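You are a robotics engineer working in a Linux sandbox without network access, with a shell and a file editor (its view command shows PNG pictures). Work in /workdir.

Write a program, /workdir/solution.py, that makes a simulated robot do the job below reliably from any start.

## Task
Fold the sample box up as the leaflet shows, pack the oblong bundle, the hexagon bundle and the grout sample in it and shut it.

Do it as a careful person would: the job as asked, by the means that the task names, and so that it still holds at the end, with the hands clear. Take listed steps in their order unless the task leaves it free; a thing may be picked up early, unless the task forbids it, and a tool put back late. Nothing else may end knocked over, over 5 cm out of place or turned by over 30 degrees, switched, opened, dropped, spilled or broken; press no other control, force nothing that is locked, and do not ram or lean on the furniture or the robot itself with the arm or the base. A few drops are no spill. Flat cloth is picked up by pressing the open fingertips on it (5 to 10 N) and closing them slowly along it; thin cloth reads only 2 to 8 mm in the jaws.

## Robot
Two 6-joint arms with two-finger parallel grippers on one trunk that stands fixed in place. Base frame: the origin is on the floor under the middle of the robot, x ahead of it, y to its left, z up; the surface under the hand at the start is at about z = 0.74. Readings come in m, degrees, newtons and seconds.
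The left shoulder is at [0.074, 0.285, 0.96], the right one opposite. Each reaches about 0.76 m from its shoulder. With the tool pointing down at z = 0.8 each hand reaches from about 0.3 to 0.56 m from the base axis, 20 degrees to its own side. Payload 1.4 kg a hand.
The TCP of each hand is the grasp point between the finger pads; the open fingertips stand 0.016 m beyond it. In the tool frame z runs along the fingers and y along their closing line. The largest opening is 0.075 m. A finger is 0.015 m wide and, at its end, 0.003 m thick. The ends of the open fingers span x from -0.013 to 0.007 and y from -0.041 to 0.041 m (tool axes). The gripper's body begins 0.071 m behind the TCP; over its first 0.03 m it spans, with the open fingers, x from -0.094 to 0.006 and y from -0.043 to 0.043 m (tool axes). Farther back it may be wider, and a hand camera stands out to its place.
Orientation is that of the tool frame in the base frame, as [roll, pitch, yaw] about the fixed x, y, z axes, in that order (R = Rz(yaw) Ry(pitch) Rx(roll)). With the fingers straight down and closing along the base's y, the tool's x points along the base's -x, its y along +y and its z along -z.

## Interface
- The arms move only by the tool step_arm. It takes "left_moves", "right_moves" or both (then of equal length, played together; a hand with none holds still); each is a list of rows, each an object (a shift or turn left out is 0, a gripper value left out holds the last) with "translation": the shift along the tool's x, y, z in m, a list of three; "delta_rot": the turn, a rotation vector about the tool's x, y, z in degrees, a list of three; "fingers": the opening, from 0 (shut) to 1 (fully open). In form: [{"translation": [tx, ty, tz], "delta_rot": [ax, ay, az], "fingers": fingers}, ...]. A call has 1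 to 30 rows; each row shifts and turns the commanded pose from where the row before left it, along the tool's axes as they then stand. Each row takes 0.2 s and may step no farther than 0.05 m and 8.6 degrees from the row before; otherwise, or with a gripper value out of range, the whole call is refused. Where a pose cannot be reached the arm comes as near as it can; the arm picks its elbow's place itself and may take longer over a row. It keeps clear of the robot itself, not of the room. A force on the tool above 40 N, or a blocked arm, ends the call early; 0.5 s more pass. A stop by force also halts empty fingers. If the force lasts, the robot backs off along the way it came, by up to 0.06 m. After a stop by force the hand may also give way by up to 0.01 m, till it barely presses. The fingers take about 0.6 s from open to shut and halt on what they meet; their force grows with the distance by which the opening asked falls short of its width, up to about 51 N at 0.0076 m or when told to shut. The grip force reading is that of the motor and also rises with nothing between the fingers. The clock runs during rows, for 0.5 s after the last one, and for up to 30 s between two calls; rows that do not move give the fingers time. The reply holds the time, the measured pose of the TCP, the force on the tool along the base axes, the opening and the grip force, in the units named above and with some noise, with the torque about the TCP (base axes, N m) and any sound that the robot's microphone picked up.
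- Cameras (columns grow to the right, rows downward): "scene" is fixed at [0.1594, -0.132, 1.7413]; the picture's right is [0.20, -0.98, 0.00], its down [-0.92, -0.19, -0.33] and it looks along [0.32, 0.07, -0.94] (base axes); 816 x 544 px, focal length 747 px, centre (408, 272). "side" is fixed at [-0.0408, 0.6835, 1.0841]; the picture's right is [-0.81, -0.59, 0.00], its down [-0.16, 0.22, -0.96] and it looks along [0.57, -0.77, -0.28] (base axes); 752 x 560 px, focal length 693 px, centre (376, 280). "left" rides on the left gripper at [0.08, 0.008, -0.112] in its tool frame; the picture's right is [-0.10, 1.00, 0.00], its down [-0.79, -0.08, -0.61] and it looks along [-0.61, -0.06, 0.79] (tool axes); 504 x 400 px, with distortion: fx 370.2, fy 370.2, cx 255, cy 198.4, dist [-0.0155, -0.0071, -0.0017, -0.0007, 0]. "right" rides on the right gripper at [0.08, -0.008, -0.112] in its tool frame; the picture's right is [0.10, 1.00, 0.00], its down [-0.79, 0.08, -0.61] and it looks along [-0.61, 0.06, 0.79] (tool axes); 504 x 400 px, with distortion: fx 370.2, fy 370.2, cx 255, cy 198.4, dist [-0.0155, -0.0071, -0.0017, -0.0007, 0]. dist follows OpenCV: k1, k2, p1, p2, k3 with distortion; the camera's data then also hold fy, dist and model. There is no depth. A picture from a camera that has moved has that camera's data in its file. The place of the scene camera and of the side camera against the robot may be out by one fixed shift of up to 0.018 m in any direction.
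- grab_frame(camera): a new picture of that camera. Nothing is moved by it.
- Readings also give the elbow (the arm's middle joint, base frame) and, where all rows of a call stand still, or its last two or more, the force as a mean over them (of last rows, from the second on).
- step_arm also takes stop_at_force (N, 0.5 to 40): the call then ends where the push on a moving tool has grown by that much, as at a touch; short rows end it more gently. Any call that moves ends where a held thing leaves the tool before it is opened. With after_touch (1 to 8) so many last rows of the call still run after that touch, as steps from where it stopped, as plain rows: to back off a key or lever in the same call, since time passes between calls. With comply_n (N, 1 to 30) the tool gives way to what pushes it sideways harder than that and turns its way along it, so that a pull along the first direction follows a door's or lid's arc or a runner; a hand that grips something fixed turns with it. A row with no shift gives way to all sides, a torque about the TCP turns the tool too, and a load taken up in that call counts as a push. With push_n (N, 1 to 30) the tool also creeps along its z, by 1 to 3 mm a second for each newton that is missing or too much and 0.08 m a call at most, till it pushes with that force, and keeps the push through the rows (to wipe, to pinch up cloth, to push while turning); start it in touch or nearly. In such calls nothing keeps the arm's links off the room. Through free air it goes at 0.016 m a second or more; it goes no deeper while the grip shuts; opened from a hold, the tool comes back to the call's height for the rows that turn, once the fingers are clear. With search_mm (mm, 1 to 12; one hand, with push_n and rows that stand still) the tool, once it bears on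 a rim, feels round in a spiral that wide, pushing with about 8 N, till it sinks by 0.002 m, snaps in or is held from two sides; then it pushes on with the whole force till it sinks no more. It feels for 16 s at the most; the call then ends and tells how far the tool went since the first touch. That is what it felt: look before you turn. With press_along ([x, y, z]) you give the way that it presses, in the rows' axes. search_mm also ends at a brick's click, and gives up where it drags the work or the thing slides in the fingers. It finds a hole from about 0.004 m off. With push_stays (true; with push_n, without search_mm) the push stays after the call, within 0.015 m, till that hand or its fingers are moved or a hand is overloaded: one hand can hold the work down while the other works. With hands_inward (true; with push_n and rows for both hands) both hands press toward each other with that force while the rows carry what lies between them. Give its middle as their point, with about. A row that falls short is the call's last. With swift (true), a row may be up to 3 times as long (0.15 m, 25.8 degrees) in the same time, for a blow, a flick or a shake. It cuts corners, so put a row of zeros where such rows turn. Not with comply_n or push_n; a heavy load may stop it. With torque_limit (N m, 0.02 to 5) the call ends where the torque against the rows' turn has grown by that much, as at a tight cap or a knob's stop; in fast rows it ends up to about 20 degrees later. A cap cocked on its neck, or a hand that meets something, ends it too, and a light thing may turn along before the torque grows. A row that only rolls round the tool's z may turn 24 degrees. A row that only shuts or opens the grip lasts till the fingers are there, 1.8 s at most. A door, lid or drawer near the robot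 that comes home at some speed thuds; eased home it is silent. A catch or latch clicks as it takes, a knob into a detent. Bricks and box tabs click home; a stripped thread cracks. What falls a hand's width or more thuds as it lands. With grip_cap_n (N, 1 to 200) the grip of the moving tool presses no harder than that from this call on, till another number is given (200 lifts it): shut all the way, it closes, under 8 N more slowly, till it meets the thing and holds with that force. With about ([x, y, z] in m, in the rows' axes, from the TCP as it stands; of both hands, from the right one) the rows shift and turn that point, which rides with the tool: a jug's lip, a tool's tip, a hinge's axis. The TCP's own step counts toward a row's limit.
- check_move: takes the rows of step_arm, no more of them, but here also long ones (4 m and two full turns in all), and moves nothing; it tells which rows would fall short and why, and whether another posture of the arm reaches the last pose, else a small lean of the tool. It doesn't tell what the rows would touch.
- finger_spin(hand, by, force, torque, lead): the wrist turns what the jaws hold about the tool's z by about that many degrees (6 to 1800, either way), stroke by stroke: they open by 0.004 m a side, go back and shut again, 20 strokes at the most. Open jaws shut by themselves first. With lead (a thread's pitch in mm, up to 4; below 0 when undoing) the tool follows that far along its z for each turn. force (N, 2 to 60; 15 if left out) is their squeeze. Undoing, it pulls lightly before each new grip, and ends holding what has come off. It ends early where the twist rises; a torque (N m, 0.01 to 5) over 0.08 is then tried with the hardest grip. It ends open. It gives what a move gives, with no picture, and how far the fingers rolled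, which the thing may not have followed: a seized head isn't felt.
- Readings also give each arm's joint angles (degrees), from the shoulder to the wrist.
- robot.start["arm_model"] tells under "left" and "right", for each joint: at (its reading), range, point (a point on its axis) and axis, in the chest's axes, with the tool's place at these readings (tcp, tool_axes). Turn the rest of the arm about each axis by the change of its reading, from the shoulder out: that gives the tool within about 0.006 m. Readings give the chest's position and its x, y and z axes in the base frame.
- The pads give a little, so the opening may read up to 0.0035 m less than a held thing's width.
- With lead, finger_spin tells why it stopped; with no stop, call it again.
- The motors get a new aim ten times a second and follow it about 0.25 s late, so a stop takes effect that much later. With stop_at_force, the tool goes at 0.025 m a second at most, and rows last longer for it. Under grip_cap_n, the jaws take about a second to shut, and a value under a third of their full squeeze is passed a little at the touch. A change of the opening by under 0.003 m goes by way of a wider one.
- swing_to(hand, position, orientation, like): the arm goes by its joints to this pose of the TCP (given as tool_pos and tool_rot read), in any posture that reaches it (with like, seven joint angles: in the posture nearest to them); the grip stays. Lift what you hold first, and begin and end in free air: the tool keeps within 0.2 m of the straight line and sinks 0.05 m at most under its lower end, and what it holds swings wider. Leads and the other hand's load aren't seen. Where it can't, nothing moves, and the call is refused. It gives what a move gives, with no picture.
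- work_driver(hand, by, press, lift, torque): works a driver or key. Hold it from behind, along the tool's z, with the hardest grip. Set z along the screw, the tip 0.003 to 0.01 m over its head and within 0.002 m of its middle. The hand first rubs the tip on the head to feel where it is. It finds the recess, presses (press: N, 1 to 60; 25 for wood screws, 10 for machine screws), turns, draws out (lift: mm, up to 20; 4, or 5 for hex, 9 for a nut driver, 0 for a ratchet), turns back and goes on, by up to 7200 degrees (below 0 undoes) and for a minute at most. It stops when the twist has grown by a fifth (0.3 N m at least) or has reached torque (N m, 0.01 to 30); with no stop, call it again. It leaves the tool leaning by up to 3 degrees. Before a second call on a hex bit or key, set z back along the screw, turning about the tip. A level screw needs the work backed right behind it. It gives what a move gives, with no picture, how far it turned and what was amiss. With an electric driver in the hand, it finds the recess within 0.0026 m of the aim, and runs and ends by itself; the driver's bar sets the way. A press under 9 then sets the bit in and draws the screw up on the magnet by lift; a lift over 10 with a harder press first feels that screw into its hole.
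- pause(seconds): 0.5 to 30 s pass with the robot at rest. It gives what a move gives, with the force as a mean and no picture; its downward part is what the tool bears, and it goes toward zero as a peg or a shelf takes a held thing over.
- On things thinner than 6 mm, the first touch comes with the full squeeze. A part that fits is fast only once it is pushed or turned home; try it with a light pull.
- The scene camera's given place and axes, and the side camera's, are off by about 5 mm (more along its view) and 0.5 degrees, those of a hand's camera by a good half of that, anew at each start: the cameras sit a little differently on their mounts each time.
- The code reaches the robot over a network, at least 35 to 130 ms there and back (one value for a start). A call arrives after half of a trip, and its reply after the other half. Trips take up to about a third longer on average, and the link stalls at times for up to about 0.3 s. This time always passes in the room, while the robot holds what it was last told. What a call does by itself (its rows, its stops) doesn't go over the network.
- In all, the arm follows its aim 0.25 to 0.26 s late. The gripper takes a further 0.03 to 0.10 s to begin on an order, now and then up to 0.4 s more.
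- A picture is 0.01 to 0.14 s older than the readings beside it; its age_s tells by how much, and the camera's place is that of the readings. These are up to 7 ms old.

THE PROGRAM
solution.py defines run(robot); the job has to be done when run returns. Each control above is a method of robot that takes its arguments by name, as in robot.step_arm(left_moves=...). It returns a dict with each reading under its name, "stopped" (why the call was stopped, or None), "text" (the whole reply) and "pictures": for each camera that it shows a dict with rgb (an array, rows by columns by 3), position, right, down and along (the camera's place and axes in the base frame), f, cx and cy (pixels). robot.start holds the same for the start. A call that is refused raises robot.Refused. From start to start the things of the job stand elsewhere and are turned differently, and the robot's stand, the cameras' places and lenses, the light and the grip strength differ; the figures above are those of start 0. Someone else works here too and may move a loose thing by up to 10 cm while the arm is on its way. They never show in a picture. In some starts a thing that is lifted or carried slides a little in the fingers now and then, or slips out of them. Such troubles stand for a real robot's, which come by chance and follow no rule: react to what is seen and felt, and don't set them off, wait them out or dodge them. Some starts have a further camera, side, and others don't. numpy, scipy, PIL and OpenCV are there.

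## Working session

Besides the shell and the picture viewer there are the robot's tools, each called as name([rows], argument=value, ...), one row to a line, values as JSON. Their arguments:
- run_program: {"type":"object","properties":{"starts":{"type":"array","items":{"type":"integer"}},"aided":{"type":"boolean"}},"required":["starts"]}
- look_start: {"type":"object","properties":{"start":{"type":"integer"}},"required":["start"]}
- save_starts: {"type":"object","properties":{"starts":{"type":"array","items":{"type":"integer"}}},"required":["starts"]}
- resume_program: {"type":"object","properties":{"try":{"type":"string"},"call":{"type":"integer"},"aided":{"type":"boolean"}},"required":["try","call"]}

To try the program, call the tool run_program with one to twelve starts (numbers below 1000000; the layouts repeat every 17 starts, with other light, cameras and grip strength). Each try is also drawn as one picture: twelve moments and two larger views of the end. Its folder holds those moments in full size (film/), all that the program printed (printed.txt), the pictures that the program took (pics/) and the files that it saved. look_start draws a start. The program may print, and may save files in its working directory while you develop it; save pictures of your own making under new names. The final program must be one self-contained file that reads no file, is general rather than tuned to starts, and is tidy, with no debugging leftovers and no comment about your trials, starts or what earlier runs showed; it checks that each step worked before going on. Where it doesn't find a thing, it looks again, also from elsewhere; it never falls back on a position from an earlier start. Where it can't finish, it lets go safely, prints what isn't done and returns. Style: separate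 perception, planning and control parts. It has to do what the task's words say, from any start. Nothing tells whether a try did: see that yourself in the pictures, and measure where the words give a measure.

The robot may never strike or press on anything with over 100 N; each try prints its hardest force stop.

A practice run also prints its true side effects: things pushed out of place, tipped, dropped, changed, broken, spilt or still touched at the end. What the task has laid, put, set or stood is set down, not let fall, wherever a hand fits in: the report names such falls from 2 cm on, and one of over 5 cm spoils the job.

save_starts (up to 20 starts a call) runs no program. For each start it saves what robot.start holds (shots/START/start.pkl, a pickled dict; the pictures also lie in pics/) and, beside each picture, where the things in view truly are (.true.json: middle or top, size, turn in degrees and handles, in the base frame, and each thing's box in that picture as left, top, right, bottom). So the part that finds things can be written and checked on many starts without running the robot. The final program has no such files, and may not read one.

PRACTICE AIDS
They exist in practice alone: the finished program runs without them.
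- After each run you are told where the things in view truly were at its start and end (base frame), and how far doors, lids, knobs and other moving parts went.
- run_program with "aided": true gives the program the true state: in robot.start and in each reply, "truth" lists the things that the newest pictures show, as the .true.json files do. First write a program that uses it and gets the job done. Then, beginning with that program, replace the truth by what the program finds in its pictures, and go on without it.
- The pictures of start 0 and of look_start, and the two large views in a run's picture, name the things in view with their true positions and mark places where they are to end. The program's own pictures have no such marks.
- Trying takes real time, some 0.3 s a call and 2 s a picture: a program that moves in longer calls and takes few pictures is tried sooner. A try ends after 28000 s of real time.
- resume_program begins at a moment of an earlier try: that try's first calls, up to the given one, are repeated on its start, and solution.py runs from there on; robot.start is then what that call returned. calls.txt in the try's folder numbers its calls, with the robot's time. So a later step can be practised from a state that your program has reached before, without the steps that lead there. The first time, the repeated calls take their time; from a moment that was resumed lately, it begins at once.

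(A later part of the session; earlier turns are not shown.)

```bash
cd /workdir/dev; wc -l *.py; cat kin.py model.py shape.py
```

```text
    20 an1.py
    42 an2.py
    17 an3.py
    13 calls.py
   194 ctl.py
    70 devh.py
    43 devj.py
    17 draw.py
    21 e1.py
    13 e10.py
    22 e11.py
    10 e12.py
    14 e13.py
     9 e14.py
    14 e15.py
    34 e16.py
    33 e17.py
    26 e18.py
    10 e19.py
    30 e2.py
    25 e3.py
    23 e4.py
    27 e5.py
    52 e6.py
    44 e7.py
    42 e8.py
    44 e9.py
    65 exp_base.py
    41 fake.py
    66 fing.py
    56 fit0.py
   515 job.py
   153 kin.py
    23 map1.py
    82 model.py
    10 mont.py
    20 off.py
   110 place.py
   698 plan.py
   372 see.py
    42 shape.py
    41 sim.py
    12 t1.py
    11 t2.py
    10 t3.py
    11 t4.py
    12 t5.py
    11 t6.py
     8 t7.py
     6 t8.py
    24 util.py
  3308 total
import copy

import numpy as np
import cv2
from scipy.spatial.transform import Rotation as Rot

X, Y, Z = np.eye(3)
HANDS = ("left", "right")
STIFFNESS = np.radians([80.0, 80.0, 80.0, 10.0, 10.0, 10.0])


def unit(v):
    v = np.asarray(v, float)
    return v / np.linalg.norm(v, axis=-1, keepdims=True)


def turn(axis, degrees):
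    return cv2.Rodrigues(unit(axis) * np.radians(degrees))[0]


def pose(R=np.eye(3), p=(0, 0, 0)):
    T = np.eye(4)
    T[:3, :3], T[:3, 3] = R, p
    return T


def inv(T):
    return pose(T[:3, :3].T, -T[:3, :3].T @ T[:3, 3])


def apply(T, points):
    return np.asarray(points, float) @ T[:3, :3].T + T[:3, 3]


def about(point, axis, degrees):
    R = turn(axis, degrees)
    return pose(R, np.asarray(point, float) - R @ point)


def shifted(T, by):
    T = T.copy()
    T[..., :3, 3] += by
    return T


def rotvec(R):
    return np.degrees(Rot.from_matrix(R).as_rotvec())


def aim(along, x_hint):
    """Tool axes with the fingers along one direction and x nearest to another."""
    z = unit(along)
    y = unit(np.cross(z, x_hint))
    return np.stack([np.cross(y, z), y, z], 1)


def blend(A, B, s):
    w = Rot.from_matrix(A[:3, :3].T @ B[:3, :3]).as_rotvec()
    return pose(A[:3, :3] @ cv2.Rodrigues(w * s)[0], A[:3, 3] * (1 - s) + B[:3, 3] * s)


def wrap(degrees):
    return (np.asarray(degrees) + 180.0) % 360.0 - 180.0


class Arm:
    """Closed-form kinematics: base yaw, three parallel pitch joints, wrist yaw and roll."""

    def __init__(self, model, chest):
        used = [0, 1, 3, 4, 5, 6]
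        self.at = np.array(model["at"])[used]
        self.range = np.array(model["range"])[used]
        self.point = apply(chest, model["point"])[used]
        self.axis = unit(np.array(model["axis"])[used] @ chest[:3, :3].T)
        self.tool = chest @ pose(Rot.from_matrix(np.array(model["tool_axes"]).T).as_matrix(), model["tcp"])
        p, a = self.point, self.axis
        wrist = p[5] + a[5] * ((p[4] - p[5]) @ a[5])
        self.wrist_in_tool = apply(inv(self.tool), wrist)
        out = np.cross(a[1], Z)
        self.heading = np.arctan2(out[1], out[0])
        flat = lambda v: complex(v @ out, v @ Z)
        self.shoulder = flat(p[1] - p[0])
        self.upper, self.fore, self.neck = flat(p[2] - p[1]), flat(p[3] - p[2]), flat(wrist - p[3])
        self.neck_axis, self.crook = flat(a[4]), 0.06j / (0.245 + 0.06j) * 1.1
        self.wrist_at = self._wrist_angles(self.tool[None, :3, :3], a[1][None], a[4][None])

    def _wrist_angles(self, R, normal, neck_axis):
        roll_axis = R[:, :, 2] * np.sign(self.axis[5] @ self.tool[:3, 2])
        yaw = np.arctan2((np.cross(normal, roll_axis) * neck_axis).sum(1), (normal * roll_axis).sum(1))
        roll = np.arctan2((np.cross(neck_axis, R[:, :, 0]) * roll_axis).sum(1), (neck_axis * R[:, :, 0]).sum(1))
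        return np.degrees(np.stack([yaw, roll], 1))

    def forward(self, q):
        T = np.eye(4)
        for point, axis, change in zip(self.point, self.axis, q - self.at):
            T = T @ about(point, axis, change)
        return T @ self.tool

    def inverse(self, poses):
        """Joint angles, margin to the joints' ends (degrees) and skeleton for many tool poses."""
        poses = np.asarray(poses).reshape(-1, 4, 4)
        R = poses[:, :3, :3]
        wrist = poses[:, :3, 3] + R @ self.wrist_in_tool
        d = wrist - self.point[0]
        heading = np.arctan2(d[:, 1], d[:, 0])
        out = np.stack([np.cos(heading), np.sin(heading), 0 * heading], 1)
        normal = np.cross(Z, out)
        side = np.sign(np.cross(self.axis[1], self.tool[:3, 2]) @ self.axis[4])
        neck_axis = side * unit(np.cross(normal, R[:, :, 2]) + 1e-12)
        neck_turn = ((neck_axis * out).sum(1) + 1j * neck_axis[:, 2]) / self.neck_axis
        neck_turn /= np.abs(neck_turn)
        goal = np.hypot(d[:, 0], d[:, 1]) + 1j * d[:, 2] - self.neck * neck_turn - self.shoulder
        a, b, c = abs(self.upper), abs(self.fore), np.abs(goal)
        cos = (a * a + c * c - b * b) / (2 * a * c)
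        upper = a * goal / c * np.exp(1j * np.arccos(np.clip(cos, -1, 1)))
        pitch = -np.degrees(np.angle([upper / self.upper, (goal - upper) / self.fore, neck_turn]))
        sign = np.sign(self.axis[1:4] @ self.axis[1])
        change = np.column_stack([np.degrees(heading - self.heading) * np.sign(self.axis[0, 2]),
                                  pitch[0], (pitch[1] - pitch[0]) * sign[1], (pitch[2] - pitch[1]) * sign[2],
                                  self._wrist_angles(R, normal, neck_axis) - self.wrist_at])
        middle = self.range.mean(1)
        q = middle + wrap(self.at + change - middle)
        margin = np.minimum(q - self.range[:, 0], self.range[:, 1] - q).min(1)
        margin = np.minimum(margin, (a + b - 0.004 - c) * 600)
        lift = lambda w: self.point[0] + w.real[:, None] * out + w.imag[:, None] * Z
        shoulder = np.full(len(R), self.shoulder)
        crook = upper + (goal - upper) * self.crook
        skeleton = np.stack([lift(shoulder), lift(shoulder + upper), lift(shoulder + crook), lift(shoulder + goal),
                             wrist, wrist - 0.06 * neck_axis], 1)
        return q, margin, skeleton

    def axes(self, q):
        """A point on each joint's axis and its direction, at these joint angles."""
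        T, points, axes = np.eye(4), [], []
        for point, axis, change in zip(self.point, self.axis, q - self.at):
            points.append(apply(T, point))
            axes.append(T[:3, :3] @ axis)
            T = T @ about(point, axis, change)
        return np.array(points), np.array(axes)

    def strained(self, tools, force):
        """The poses to command so that the soft joints exert this force at these poses."""
        shoulder, elbow, _, neck, wrist, motor = self.inverse(tools)[2].transpose(1, 0, 2)
        normal = unit(np.cross(Z, wrist - self.point[0]))
        joints = [(self.point[0] + 0 * wrist, Z + 0 * wrist), (shoulder, normal), (elbow, normal), (neck, normal),
                  (wrist, unit(wrist - motor)), (wrist, tools[:, :3, 2])]
        out = tools.copy()
        for (point, axis), stiffness in list(zip(joints, STIFFNESS))[::-1]:
            give = np.radians(np.cross(axis, tools[:, :3, 3] - point) @ force / stiffness)
            R = Rot.from_rotvec(axis * give[:, None]).as_matrix()
            out[:, :3, :3] = R @ out[:, :3, :3]
            out[:, :3, 3] = point + np.einsum("nij,nj->ni", R, out[:, :3, 3] - point)
        return out


# ----------------------------------------------------------------------------- the box
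# Box frame: origin on the table under the middle of the floor, u across, v toward the lid.

CARD = 0.003
HALF_U, HALF_V, WALL = 0.0915, 0.0815, 0.051
EAR_V, EAR_END = 0.078, 0.136
TOP_V, INNER_V, INNER_END, TAB_END = -0.1325, -0.1395, -0.189, -0.192
LID_V, FLAP_V, FLAP_END = 0.1325, 0.2855, 0.3285
WING_U, WING_END = 0.0875, 0.1305


def _mirror(points, su=1, sv=1):
    points = np.array(points, float) * [su, sv]
    return points if su * sv > 0 else points[::-1]


def _symmetric(half):
    return np.vstack([half, _mirror(half, -1)])


def _panels():
    """name: (parent, point on the crease, crease axis, outline in the flat blank, anticlockwise)."""
    edge = HALF_U + WALL
    side = [(HALF_U, -EAR_V), (edge, -EAR_V), (edge, EAR_V), (HALF_U, EAR_V)]
    ear = [(0.0945, EAR_V), (0.141, EAR_V), (0.141, 0.116), (0.1315, EAR_END), (0.0945, EAR_END)]
    wing = [(WING_U, 0.1385), (0.0985, 0.1415), (0.1095, 0.1505), (0.1205, 0.1655), (WING_END, 0.1865),
            (WING_END, 0.2625), (WING_U, 0.2795)]
    inner = [(0.034, INNER_END), (0.034, TAB_END), (0.067, TAB_END), (0.067, INNER_END), (0.0875, INNER_END),
             (0.089, INNER_V)]
    panels = {
        "floor": (None, (0, 0), Z, _symmetric([(HALF_U, -HALF_V), (HALF_U, HALF_V)])),
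        "front": ("floor", (0, -HALF_V), -X, _symmetric([(HALF_U, TOP_V), (HALF_U, -HALF_V)])),
        "top": ("front", (0, TOP_V), -X, _symmetric([(0.089, INNER_V), (0.089, TOP_V)])),
        "inner": ("top", (0, INNER_V), -X, _symmetric(inner)),
        "back": ("floor", (0, HALF_V), X, _symmetric([(HALF_U, HALF_V), (HALF_U, LID_V)])),
        "lid": ("back", (0, LID_V), X, _symmetric([(WING_U, LID_V), (WING_U, FLAP_V)])),
        "flap": ("lid", (0, FLAP_V), X, _symmetric([(0.0815, FLAP_V), (0.0715, FLAP_END)])),
    }
    for name, s in (("near", -1), ("far", 1)):
        panels[name] = ("floor", (s * HALF_U, 0), -s * Y, _mirror(side, s))
        panels[name + " front ear"] = (name, (0, -EAR_V), -X, _mirror(ear, s, -1))
        panels[name + " back ear"] = (name, (0, EAR_V), X, _mirror(ear, s))
        panels[name + " wing"] = ("lid", (s * WING_U, 0), -s * Y, _mirror(wing, s))
    return panels


PANELS = _panels()
CREASES = [name for name in PANELS if name != "floor"]
SLOTS = [_mirror([(0.0325, -0.0732), (0.070, -0.0732), (0.070, -0.078), (0.0325, -0.078)], s) for s in (-1, 1)]


def panel_frames(angles):
    """Where each panel of the flat blank is carried by these crease angles, in the box frame."""
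    frames = {}
    for name, (parent, point, axis, _) in PANELS.items():
        frames[name] = np.eye(4) if parent is None else \
            frames[parent] @ about([*point, CARD / 2], axis, angles.get(name, 0.0))
    return frames


def crease_moment(crease, angle, rest):
    """What it takes (N m) to hold a crease at this angle: it springs at first, then gives at an even moment."""
    _, _, axis, ring = PANELS[crease]
    return np.ptp(ring @ axis[:2]) * (1.15 + 0.003 * angle) * np.clip((angle - rest) / (0.79 * rest + 13), 0, 1)


def at_height(points, z):
    points = np.asarray(points, float)
    return np.column_stack([points, np.broadcast_to(z, len(points))])


# ----------------------------------------------------------------------------- the gripper
# Outline of one finger in tool axes (y counted from its inner face), down the back and up the inner face.

TIP, OPEN = 0.0148, 0.075
FINGER = np.array([(9.0, 21.6, -53.9), (7.4, 6.8, -13.8), (6.7, 2.35, 14.3),
                   (5.4, 0, 14.85), (-5.95, 0, 14.6), (-26.45, 0, -11.95)]) / 1000

ITEMS = {"oblong bundle": np.array([0.102, 0.051, 0.021]), "hexagon bundle": np.array([0.059, 0.051, 0.021]),
         "grout sample": np.array([0.049, 0.049, 0.03])}


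# ----------------------------------------------------------------------------- shapes, as balls (x, y, z, radius)

def finger_balls(width):
    balls = []
    for up, count in ((2.5, 3), (11, 4), (21, 4), (34, 4), (50, 4), (68, 4)):
        thick = 2.3 + 0.16 * up + 0.21 * max(up - 28, 0)
        radius = thick / 2 + 1
        for x in np.linspace(-6 - 0.78 * up + radius, 7.5 + 0.03 * up - radius, count):
            balls += [(x, side * (500 * width + thick / 2), 1000 * TIP - up, radius) for side in (-1, 1)]
    return np.array(balls) / 1000


BODY = np.array([(x, y, -80, 15) for x in (-81, -44, -7) for y in (-32, 0, 32)] +
                [(-85, y, -62, 11) for y in (-30, 0, 30)] +
                [(-44, 0, -105, 33), (-44, 0, -135, 33), (-44, 0, -168, 40),
                 (0, 0, -104, 10), (20, 0, -106, 10), (40, 0, -108, 10), (60, 0, -110, 10), (82, 0, -114, 22)]) / 1000


def carried(frames, balls):
    centres = np.einsum("nij,kj->nki", frames[:, :3, :3], balls[:, :3]) + frames[:, None, :3, 3]
    return np.concatenate([centres, np.broadcast_to(balls[:, 3:], (*centres.shape[:2], 1))], 2)


def hand_balls(tools, width):
    return carried(tools, np.vstack([finger_balls(width), BODY]))


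def thing_balls(name):
    length, width, height = ITEMS[name] / 2
    return np.array([(x, y, 0, height + 0.002) for x in np.linspace(height - length, length - height, 4)
                     for y in (height - width, width - height)])


def arm_balls(skeleton):
    """Balls along the upper arm, the forearm and the wrist's links."""
    shoulder, elbow, crook, neck, wrist, motor = skeleton.transpose(1, 0, 2)
    links = [(shoulder, elbow, 0.046, 5), (elbow, crook, 0.05, 1), (crook, neck, 0.042, 5), (neck, wrist, 0.04, 2),
             (neck, motor, 0.038, 2)]
    return np.stack([np.column_stack([a + (b - a) * (i + 1) / count, np.full(len(a), radius)])
                     for a, b, radius, count in links for i in range(count)], 1)
```

```bash
cd /workdir/dev; sed -n 1,420p plan.py
```

```text
# ----------------------------------------------------------------------------- planning: what is in the way

BASES = {"left": np.array([0.06, 0.3, 0.92]), "right": np.array([0.06, -0.3, 0.92])}
FINGER_BALLS = len(finger_balls(0))
HAND_BALLS = FINGER_BALLS + len(BODY)


def block(frame, low, high):
    """A box as six planes (normal, offset)."""
    normals = np.vstack([frame[:3, :3].T, -frame[:3, :3].T])
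    return np.column_stack([normals, normals @ frame[:3, 3] + np.r_[high, -np.array(low)]])


def gaps(balls, solids):
    """The least room between each set of balls (..., n, 4) and the solids."""
    if not len(solids):
        return np.ones(balls.shape[:-2])
    planes = np.float32(solids).transpose(1, 0, 2)
    centres = np.float32(balls[..., :3]).reshape(-1, 3)
    beyond = centres @ planes[0, :, :3].T - planes[0, :, 3]
    for plane in planes[1:]:
        np.maximum(beyond, centres @ plane[:, :3].T - plane[:, 3], out=beyond)
    return (beyond.min(1).reshape(balls.shape[:-1]) - balls[..., 3]).min(-1)


def ball_gaps(sets, others):
    """The least room between each set of balls (..., n, 4) and other balls (m, 4)."""
    a, b = np.float32(sets).reshape(-1, 4), np.float32(others)
    square = (a[:, :3] ** 2).sum(1)[:, None] + (b[:, :3] ** 2).sum(1) - 2 * a[:, :3] @ b[:, :3].T
    return ((np.sqrt(np.maximum(square, 0)) - b[:, 3]).min(1) - a[:, 3]).reshape(sets.shape[:-1]).min(-1)


def shortfall(value, least, ample):
    """A cost that is 0 where the value is ample, 1 where it just does, and endless below."""
    return np.where(value < least, np.inf, np.clip((ample - value) / (ample - least), 0, 1) ** 2)


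class Scene:
    """The arms, the table, the leaflet, the loose things and the box, as the planner takes them."""

    def __init__(self, arms, eye, table, leaflet, things, box, angles, whim=0):
        self.arms, self.eye, self.table, self.leaflet = arms, eye, table, leaflet
        self.things, self.box, self.angles, self.whim, self.loads = things, box, angles, whim, {}
        deep, wide, high = LEAFLET
        stand = block(leaflet, (0, -wide / 2 - 0.015, 0), (deep, wide / 2 + 0.015, high))
        for row, x in ((0, deep), (3, 0)):
            normal = leaflet[:3, :3] @ unit([high * np.sign(x - deep / 2), 0, deep / 2])
            stand[row] = [*normal, normal @ apply(leaflet, [x, 0, 0])]
        self.fixed = [stand, block(np.eye(4), (-0.1, -0.45, 0.8), (0.172, 0.45, 0.895))]
        self.top = block(np.eye(4), (-1, -2, 0), (2, 2, TABLE))

    def but(self, **changes):
        other = copy.copy(self)
        other.__dict__.update(changes)
        return other

    def on_table(self, points):
        """How far inside the table's outline these points lie."""
        inward = unit(np.roll(self.table, -1, 0) - self.table)[:, ::-1] * [-1, 1]
        return (points[..., :2] @ inward.T - (inward * self.table).sum(1)).min(-1)

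    def loose(self):
        """The things that are not in the box."""
        return {name: frame for name, frame in self.things.items()
                if np.abs(apply(inv(self.box), frame[:3, 3])[:2]).max() > 0.07}

    def solids(self, angles=None, touched=()):
        """The solids that the fingers must keep off, and those that they may touch."""
        frames = panel_frames({**self.angles, **(angles or {})})
        parts = {name: block(self.box @ frames[name], [*ring.min(0), 0], [*ring.max(0), CARD])
                 for name, (*_, ring) in PANELS.items()}
        parts.update({name: block(frame, -ITEMS[name] / 2, ITEMS[name] / 2) for name, frame in self.things.items()})
        flat = [name for name in frames if apply(frames[name], at_height(PANELS[name][3], 0))[:, 2].max() < 0.006]
        touched = {*touched, *(flat if "table" in touched else ())}
        parts["table"] = self.top
        return (self.fixed + [solid for name, solid in parts.items() if name not in touched],
                [solid for name, solid in parts.items() if name in touched])

    def balls(self, hand, tools, width):
        parts = [hand_balls(tools, width), arm_balls(self.arms[hand].inverse(tools)[2])]
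        return np.concatenate(parts + ([carried(tools, self.loads[hand])] if hand in self.loads else []), 1)

    def room(self, hand, balls, angles=None, touched=()):
        """Room around the fingers and around the rest of the arm."""
        off, met = self.solids(angles, touched)
        trunk = np.concatenate([balls[:, HAND_BALLS:HAND_BALLS + 5], np.tile([*BASES[hand], 0.05], (len(balls), 1, 1))], 1)
        body = balls[:, FINGER_BALLS:HAND_BALLS]
        own = np.linalg.norm(body[:, :, None, :3] - trunk[:, None, :, :3], axis=3) - body[..., 3:] - trunk[:, None, :, 3]
        rest = np.minimum(gaps(balls[:, FINGER_BALLS:], off + met), own.min((1, 2)) - 0.012)
        return gaps(balls[:, :FINGER_BALLS], off), rest


# ----------------------------------------------------------------------------- planning: choosing how to hold the hands

class Option:
    """One hand's way through a piece of work: its key poses in the box frame and what they were made from."""

    def __init__(self, hand, cost, keys, balls, made_of):
        self.hand, self.cost, self.keys, self.balls, self.made_of = hand, cost, keys, balls, made_of


def orientations(tilts, turns=16):
    """Tool axes for fingers that point down, leaning by these angles toward all sides."""
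    around = [turn(Z, a) for a in np.arange(turns) * 360 / turns]
    leans = [side @ turn(Y, tilt) @ -Z for tilt in tilts for side in (around if tilt else around[:1])]
    return np.array([aim(along, side @ X) for along in leans for side in around])


def tool_poses(axes, tips, tip=(0, 0, TIP)):
    """Poses with these axes that put a point of the tool at these places."""
    T = np.zeros((*np.broadcast_shapes(axes.shape[:-2], tips.shape[:-1]), 4, 4))
    T[..., :3, :3], T[..., :3, 3], T[..., 3, 3] = axes, tips - axes @ np.array(tip, float), 1
    return T


def raised(tools, by):
    return shifted(tools, by * Z)


def strain_cost(scene, hand, tools, press):
    """Pressing down needs a command far beyond the hand, which must stay in range and off the robot."""
    arm = scene.arms[hand]
    command = arm.strained(tools, -press * Z)
    way = np.linalg.norm(command[:, :3, 3] - tools[:, :3, 3], axis=1)
    angle = np.degrees(Rot.from_matrix(command[:, :3, :3] @ tools[:, :3, :3].transpose(0, 2, 1)).magnitude())
    room = gaps(carried(command, BODY), scene.fixed[1:])
    return shortfall(-np.maximum(way / 0.125, angle / 23), -1, -0.6) + shortfall(room, 0.005, 0.02) + \
        shortfall(arm.inverse(command)[1], 1, 6)


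def options(scene, keys, checks, cost, made_of, hands=HANDS, count=12, tried=260, press=0.0):
    """The best and unlike ones among many ways (n, k, 4, 4); checks tell each key's width, creases and contacts.
    After a failed try the scene's whim stirs the costs, so that the next one goes another way."""
    found = []
    cost = cost + 0.35 * min(scene.whim, 2) * np.random.default_rng(scene.whim).random(len(cost))
    for hand in hands:
        index = np.flatnonzero(np.isfinite(cost))
        tools = scene.box @ keys[index]
        joints, margin, skeleton = scene.arms[hand].inverse(tools)
        joints, shape = joints.reshape(*tools.shape[:2], 6), tools.shape[:2]
        total = cost[index] + shortfall(margin.reshape(shape).min(1, initial=90), 5, 22)
        total[np.abs(np.diff(joints, axis=1)).max((1, 2), initial=0) > 100] = np.inf
        for k in (shape[1] - 1,) if press else ():
            able = np.isfinite(total)
            if able.any():
                total[able] += strain_cost(scene, hand, tools[able, k], press)
        marks = np.concatenate([tools[:, 1, :3, 3] + tools[:, 1, :3, :3] @ p for p in ([0.08, 0, -0.11], [-0.04, 0, -0.17])], 1)
        best = unlike(total, marks, tried, 0.03)
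        if not len(best):
            continue
        balls, fingers, rest = [], [], []
        for k, (width, angles, touched) in enumerate(checks):
            balls.append(scene.balls(hand, tools[best, k], width))
            for values, value in zip((fingers, rest), scene.room(hand, balls[-1], angles, touched)):
                values.append(value)
        total = total[best] + shortfall(np.min(fingers, 0), 0.002, 0.012) + shortfall(np.min(rest, 0), 0.005, 0.025)
        found += [Option(hand, total[i], keys[index[best[i]]], np.concatenate([b[i] for b in balls]), made_of[index[best[i]]])
                  for i in unlike(total, marks[best], count, 0.05)]
    return sorted(found, key=lambda option: option.cost)


def unlike(cost, marks, count, apart):
    cost, chosen = cost.copy(), []
    while len(chosen) < count and np.isfinite(cost).any():
        chosen.append(int(cost.argmin()))
        cost[((marks - marks[chosen[-1]]) ** 2).sum(1) < apart ** 2] = np.inf
    return np.array(chosen, int)


def best_alone(found):
    return min(((option.cost, option) for option in found), key=lambda plan: plan[0], default=(np.inf, None))


def best_pair(workers, holders, extra=lambda worker, holder: 0.0):
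    """The worker and the holder that keep clear of each other at the least cost, with that cost."""
    best = (np.inf, None, None)
    for worker in workers:
        others = [(h, worker.cost + h.cost + extra(worker, h)) for h in holders if h.hand != worker.hand]
        others = [(holder, cost) for holder, cost in others if cost < best[0]]
        for first in range(0, len(others), 20):
            batch = [(holder, cost) for holder, cost in others[first:first + 20] if cost < best[0]]
            if batch:
                room = ball_gaps(np.array([holder.balls[::2] for holder, _ in batch]), worker.balls[::2])
                for (holder, cost), penalty in zip(batch, 2 * shortfall(room, 0.022, 0.06)):
                    best = min(best, (cost + penalty, worker, holder), key=lambda pair: pair[0])
    return best


# ----------------------------------------------------------------------------- planning: folds

HOVER, JAWS, HOLD_PRESS, ROLL_PRESS, LIFT_PRESS = 0.085, 0.03, 18.0, 21.0, 24.0
_up = np.arange(0, 60, 1.5)
_thick = 2.3 + 0.16 * _up + 0.21 * np.maximum(_up - 28, 0)
SHUT_FINGERS = np.vstack([np.column_stack([x, side * y, -_up]) for side in (-1, 1)
                          for x, y in ((6.3 + 0.04 * _up, _thick), (-6 - 0.78 * _up, 2.3 + 0.06 * _up))]) / 1000
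LEANS = orientations((0, 8, 16, 24, 32, 40))
HOLDS = orientations((0, 12, 24, 36, 45), 12)


def tilt_of(axes):
    return np.degrees(np.arccos(np.clip(-axes[..., 2, 2], -1, 1)))


def leading(axes, way, up):
    """The point of the shut fingers, so far above their lowest, that lies farthest along this way."""
    points = np.einsum("nij,mj->nmi", axes, SHUT_FINGERS)
    height = points[..., 2] - points[..., 2].min(1, keepdims=True)
    pick = np.where(np.abs(height - up) < 0.0016, points @ way, -1).argmax(1)
    return points[np.arange(len(axes)), pick]


class Fold:
    """A panel that is pushed round or pinched near a place on its free edge."""

    def __init__(self, crease, panel, edge, outward, places, depth=0.014, roll=29):
        self.crease, self.panel, self.places, self.depth, self.roll = crease, panel, places, depth, roll
        self.edge, self.outward = np.array([*edge, 0.0]), np.array([*outward, 0.0])
        self.along = np.abs(np.cross(self.outward, Z))
        self.family = [n for n, carried in zip(PANELS, EDGES.carried_by[crease]) if carried]

    def states(self, now, over, count):
        """The creases as the panel is pushed round; those between it and the pushed edge give a little."""
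        start, between = now[self.crease], self.family[1:self.family.index(self.panel) + 1]
        return [{**now, self.crease: x, **{name: now[name] + 11 * min((x - start) / 15, 1) for name in between}}
                for x in np.linspace(start, over, count)]

    def corner(self, angles, place):
        return apply(panel_frames(angles)[self.panel], self.edge + np.multiply.outer(place, self.along))

    def at_edge(self, axes, angles, place, depth):
        """Fingertip places that bring the fingers' side against the edge, with their end this far below it."""
        corner = self.corner(angles, place)
        return corner - (1 - self.along) * leading(axes, -self.outward, min(depth, max(corner[..., 2].min() - 0.001, 0)))

    def on_face(self, axes, angles, place, depth, tips=None):
        """Fingertip places that touch the outer face; or, for given places, how deep they would sink into it."""
        frame, ring = panel_frames(angles)[self.panel], PANELS[self.panel][3]
        spot = self.edge - depth * self.outward + np.multiply.outer(place, self.along) if tips is None else \
            apply(inv(frame), tips)
        points = np.einsum("nij,mj->nmi", frame[:3, :3].T @ axes, SHUT_FINGERS) + spot[:, None]
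        over = ((points[..., :2] > ring.min(0) + 0.001) & (points[..., :2] < ring.max(0) - 0.001)).all(2)
        over &= (points - self.edge) @ self.outward < -0.001
        sunk = np.where(over, points[..., 2], -1).max(1)
        return apply(frame, spot - sunk[:, None] * Z) if tips is None else sunk

    def tips(self, axes, angles, place, depth):
        """Fingertip places that touch the panel without sliding on it as it turns."""
        face = self.on_face(axes, angles, place, depth)
        if (panel_frames(angles)[self.panel][:3, :3] @ self.outward) @ self.outward < -0.2:
            return face
        edge = self.at_edge(axes, angles, place, depth)
        return np.where((self.on_face(axes, angles, place, depth, edge) > 0.001)[:, None], face, edge)

    def normal(self, angles):
        return panel_frames(angles)[self.panel][:3, 2]

    def ramp(self, axes):
        """By how many degrees the fingers' leading side slopes up under a low edge."""
        low, high = (leading(axes, -self.outward, up) for up in (0.006, 0.02))
        return np.degrees(np.arctan2((high - low) @ self.outward, 0.014))

    def push(self, angles, rest, ramp):
        """The force that holds the panel at these angles, no steeper than friction on the fingers allows."""
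        way, steepest = self.normal(angles), np.radians(ramp + 20)
        if way[2] > np.sin(steepest):
            way = np.sin(steepest) * Z - np.cos(steepest) * self.outward
        frames, (_, point, axis, _) = panel_frames(angles), PANELS[self.crease]
        arm = apply(frames[self.panel], self.edge - self.depth / 2 * self.outward) - apply(frames[self.crease], [*point, 0])
        lever = np.cross(arm, way) @ frames[self.crease][:3, :3] @ axis
        return way * crease_moment(self.crease, angles[self.crease], rest) / max(lever, 0.02)


FOLDS = {"flap": Fold("flap", "flap", (0, FLAP_END), (0, 1), (-0.045, 0, 0.045)),
         "front": Fold("front", "inner", (0, INNER_END), (0, -1), (-0.015, 0.015), 0.016, 34),
         "back": Fold("back", "lid", (0, FLAP_V + CARD / 2), (0, 1), (-0.05, 0, 0.05), 0.03)}
for _side, _s in (("near", -1), ("far", 1)):
    FOLDS[_side] = Fold(_side, _side, (_s * (HALF_U + WALL), 0), (_s, 0), (-0.055, 0, 0.055), 0.016)
    _name = _side + " wing"
    FOLDS[_name] = Fold(_name, _name, (_s * WING_END, 0), (_s, 0), (0.2, 0.225, 0.248), 0.012)
    for _name, _t in ((_side + " front ear", -1), (_side + " back ear", 1)):
        FOLDS[_name] = Fold(_name, _name, (_s * 0.141, 0), (_s, 0), (_t * 0.108, _t * 0.116))


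def holders(scene, spots, states, workers):
    """Ways for the workers' other hand to press the box onto the table at one of these places."""
    hands = [hand for hand in HANDS if any(worker.hand != hand for worker in workers)]
    spots = at_height(spots, CARD)
    spots = spots[scene.on_table(apply(scene.box, spots)) > 0.02]
    axes, tips = np.repeat(HOLDS, len(spots), 0), np.tile(spots, (len(HOLDS), 1))
    lowest = np.repeat(np.einsum("nj,mj->nm", HOLDS[:, 2], SHUT_FINGERS).min(1), len(spots))
    down = tool_poses(axes, tips - lowest[:, None] * Z)
    keys = np.stack([raised(down, HOVER)] + [down] * len(states), 1)
    checks = [(0, None, ())] + [(0, angles, ("table",)) for angles in states]
    found = options(scene, keys, checks, (tilt_of(axes) / 45) ** 2, tips, hands, count=90, tried=320, press=HOLD_PRESS)
    for option in found:
        option.balls = option.balls[:2 * len(option.balls) // len(checks)]
    return found


def straddling(axes, outward, inner_tips, roll, width):
    """Open hands across a crease, rolled inward about the fingertip that stands inside it."""
    axes = turn(np.cross(outward, Z), roll) @ axes
    inner = -np.sign(axes[..., 1] @ outward)[..., None] * axes[..., 1] * width / 2 + TIP * axes[..., 2]
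    return tool_poses(axes, inner_tips + 0.0062 * np.abs(axes[..., 2:, 0]) * Z - inner, (0, 0, 0))


def across(along):
    """Tool axes that close across a level crease, leaning along it by various angles."""
    return np.array([aim(-Z, s * along) @ turn(Y, pitch) for s in (-1, 1) for pitch in range(-35, 36, 7)])


def plan_lift(scene, crease):
    """A hand that stands across the panel's crease, nips its cut edge and rolls it up.
    The nip holds best where the fingertip's square corner is its lowest and meets the edge first."""
    fold = FOLDS[crease]
    stances = [(s, yaw, lean) for s in (-1, 1) for yaw in (8, 2, 15) for lean in (7, 13, 19, 25, 31)]
    level = np.array([aim(-Z, s * fold.along - np.tan(np.radians(yaw)) * fold.outward) @ turn(Y, -lean) for s, yaw, lean in stances])
    places = np.linspace(fold.places[0], fold.places[-1], 5)
    axes = np.repeat(level, len(places), 0)
    tips = fold.edge + (0.005 - OPEN) * fold.outward + np.outer(np.tile(places, len(level)), fold.along) + CARD * Z
    keys = np.stack([straddling(axes, fold.outward, tips, roll, OPEN) for roll in (-3, -3, fold.roll / 2, fold.roll)], 1)
    keys[:, 0, 2, 3] += HOVER
    cost = np.repeat([(lean / 30) ** 2 + abs(yaw - 8) / 20 for _, yaw, lean in stances], len(places))
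    cost += shortfall(scene.on_table(apply(scene.box, tips)), 0.015, 0.03)
    checks = [(OPEN, None, ())] + [(OPEN, None, ["table", *fold.family])] * 3
    return best_alone(options(scene, keys, checks, cost, tips, count=1, press=LIFT_PRESS))


def grid(us, vs):
    return np.array([(u, v) for u in us for v in vs])


def pushers(scene, fold, states):
    """Shut hands that push a panel through these states."""
    cost = (tilt_of(LEANS) / 45) ** 2 + shortfall(fold.ramp(LEANS), -12, 14)
    leans, cost = LEANS[np.isfinite(cost)], cost[np.isfinite(cost)]
    axes, place = np.repeat(leans, len(fold.places), 0), np.tile(fold.places, len(leans))
    tips = np.stack([fold.tips(axes, state, place, fold.depth) for state in states], 1)
    start = tips[:, 0] + 0.012 * fold.outward
    keys = tool_poses(axes[:, None], np.concatenate([start[:, None], start[:, None], tips], 1))
    keys[:, 0, 2, 3] += np.maximum(HOVER - start[:, 2], 0.04)
    checks = [(0, None, ())] + [(0, state, ["table", *fold.family]) for state in states[:1] + states]
    return options(scene, keys, checks, np.repeat(cost, len(fold.places)), place)


def plan_fold(scene, crease, states):
    """A worker that pushes the panel through these states, and a holder."""
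    fold = FOLDS[crease]
    workers = pushers(scene, fold, states)
    if "wing" in crease or crease == "flap":
        spots = grid((-0.048, -0.02, 0.02, 0.048), (0.178, 0.2, 0.225))
    else:
        spots = grid((-0.05, -0.025, 0, 0.025, 0.05), (-0.042, -0.03) if crease == "back" else (-0.055, -0.025, 0, 0.03, 0.06))
    spots = spots[((at_height(spots, 0) - fold.edge) @ fold.outward > -0.18) | (crease in ("front", "back"))]
    held = holders(scene, spots, [states[0], states[len(states) // 2], states[-1]], workers)
    return best_pair(workers, held, lambda worker, holder: 2 * float(
        shortfall(-abs(holder.made_of @ fold.along - worker.made_of), -0.065, -0.01)))


def is_flat(angles, crease):
    """Whether a panel's edge lies too low for a finger to get under it."""
    return FOLDS[crease].corner(angles, 0.0)[2] < 0.0115


def folding_cost(scene, crease, over):
    lift = plan_lift(scene, crease)[0] if is_flat(scene.angles, crease) else 0.0
    lifted = {**scene.angles, crease: max(scene.angles[crease], 14)}
    return lift + plan_fold(scene, crease, FOLDS[crease].states(lifted, over, 5))[0] if np.isfinite(lift) else lift


def pinching(axes, frame, spot):
    """Tool poses that hold a panel's spot between the fingertips, with these axes in the flat blank."""
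    return frame @ tool_poses(axes, spot + CARD / 2 * Z)


def plan_pinch(scene, crease, states, jaws=JAWS, twist=np.eye(4), shifts=(), pitches=range(-36, 37, 9), count=12):
    """Hands that come down over a standing panel, perhaps askew, and hold it through these states or shifts of the box."""
    fold, depth = FOLDS[crease], 0.02
    grips = np.array([aim(-fold.outward, s * fold.along) @ turn(Y, pitch) for s in (-1, 1) for pitch in pitches])
    axes, place = np.repeat(grips, len(fold.places), 0), np.tile(fold.places, len(grips))
    spots = fold.edge - depth * fold.outward + np.outer(place, fold.along)
    first, *frames = [panel_frames({**scene.angles, **state})[fold.panel] for state in [{}] + states]
    keys = np.stack([pinching(axes, first @ twist, spots + out * fold.outward) for out in (depth + 0.025, 0)] +
                    [pinching(axes, frame, spots) for frame in frames + [shift @ first for shift in shifts]], 1)
    checks = [(jaws, None, ()), (jaws, None, fold.family)] + [(CARD, state, fold.family) for state in states]
    checks += [(JAWS, None, PANELS)] * len(shifts)
    return options(scene, keys, checks, (axes[:, :, 2] @ fold.along) ** 2, list(zip(axes, spots)), count=count)


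def ear_states(ear, first, goal, count):
    """An ear swings round while its side leans out enough to keep it off the floor."""
    return [{ear: angle, PANELS[ear][0]: 87} for angle in np.linspace(first, goal, count)]


def plan_ear(scene, ear):
    """A worker that pinches an ear and turns it, a holder, how far ahead of the ear the jaws start, and their goal."""
    fold, best = FOLDS[ear], (np.inf, None, None, 0, 0)
    spots = grid((-0.05, 0, 0.05), (-0.165, -0.11, -0.055, 0, 0.055, 0.11, 0.165))
    for goal, lead in ((150, 0), (150, 22), (150, 44), (135, 22)):
        dearer = lead / 60 + (150 - goal) / 12
        states = ear_states(ear, scene.angles[ear] + lead, goal, 5)
        twist = about(fold.edge + np.mean(fold.places) * fold.along + CARD / 2 * Z, PANELS[ear][2], lead)
        workers = plan_pinch(scene, ear, states, ear_jaws(lead), twist, pitches=range(-20, 21, 5))
        if workers and workers[0].cost + dearer < best[0]:
            cost, worker, holder = best_pair(workers, holders(scene, spots, states[::2], workers), lambda worker, holder: float(
                shortfall(-np.linalg.norm(holder.made_of[:2] - worker.keys[4][:2, 3]), -0.35, -0.15)))
            best = min(best, (cost + dearer, worker, holder, lead, goal), key=lambda plan: plan[0])
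    return best


def ear_jaws(lead):
    return JAWS + 0.0007 * lead


def plan_slide(scene, goal):
    """A hand that pinches a standing wall and slides the box to this pose."""
    shifts = [inv(scene.box) @ blend(scene.box, goal, share) for share in (0.5, 1)]
    return best_alone(option for wall in ("near", "far") if scene.angles[wall] > 55
```

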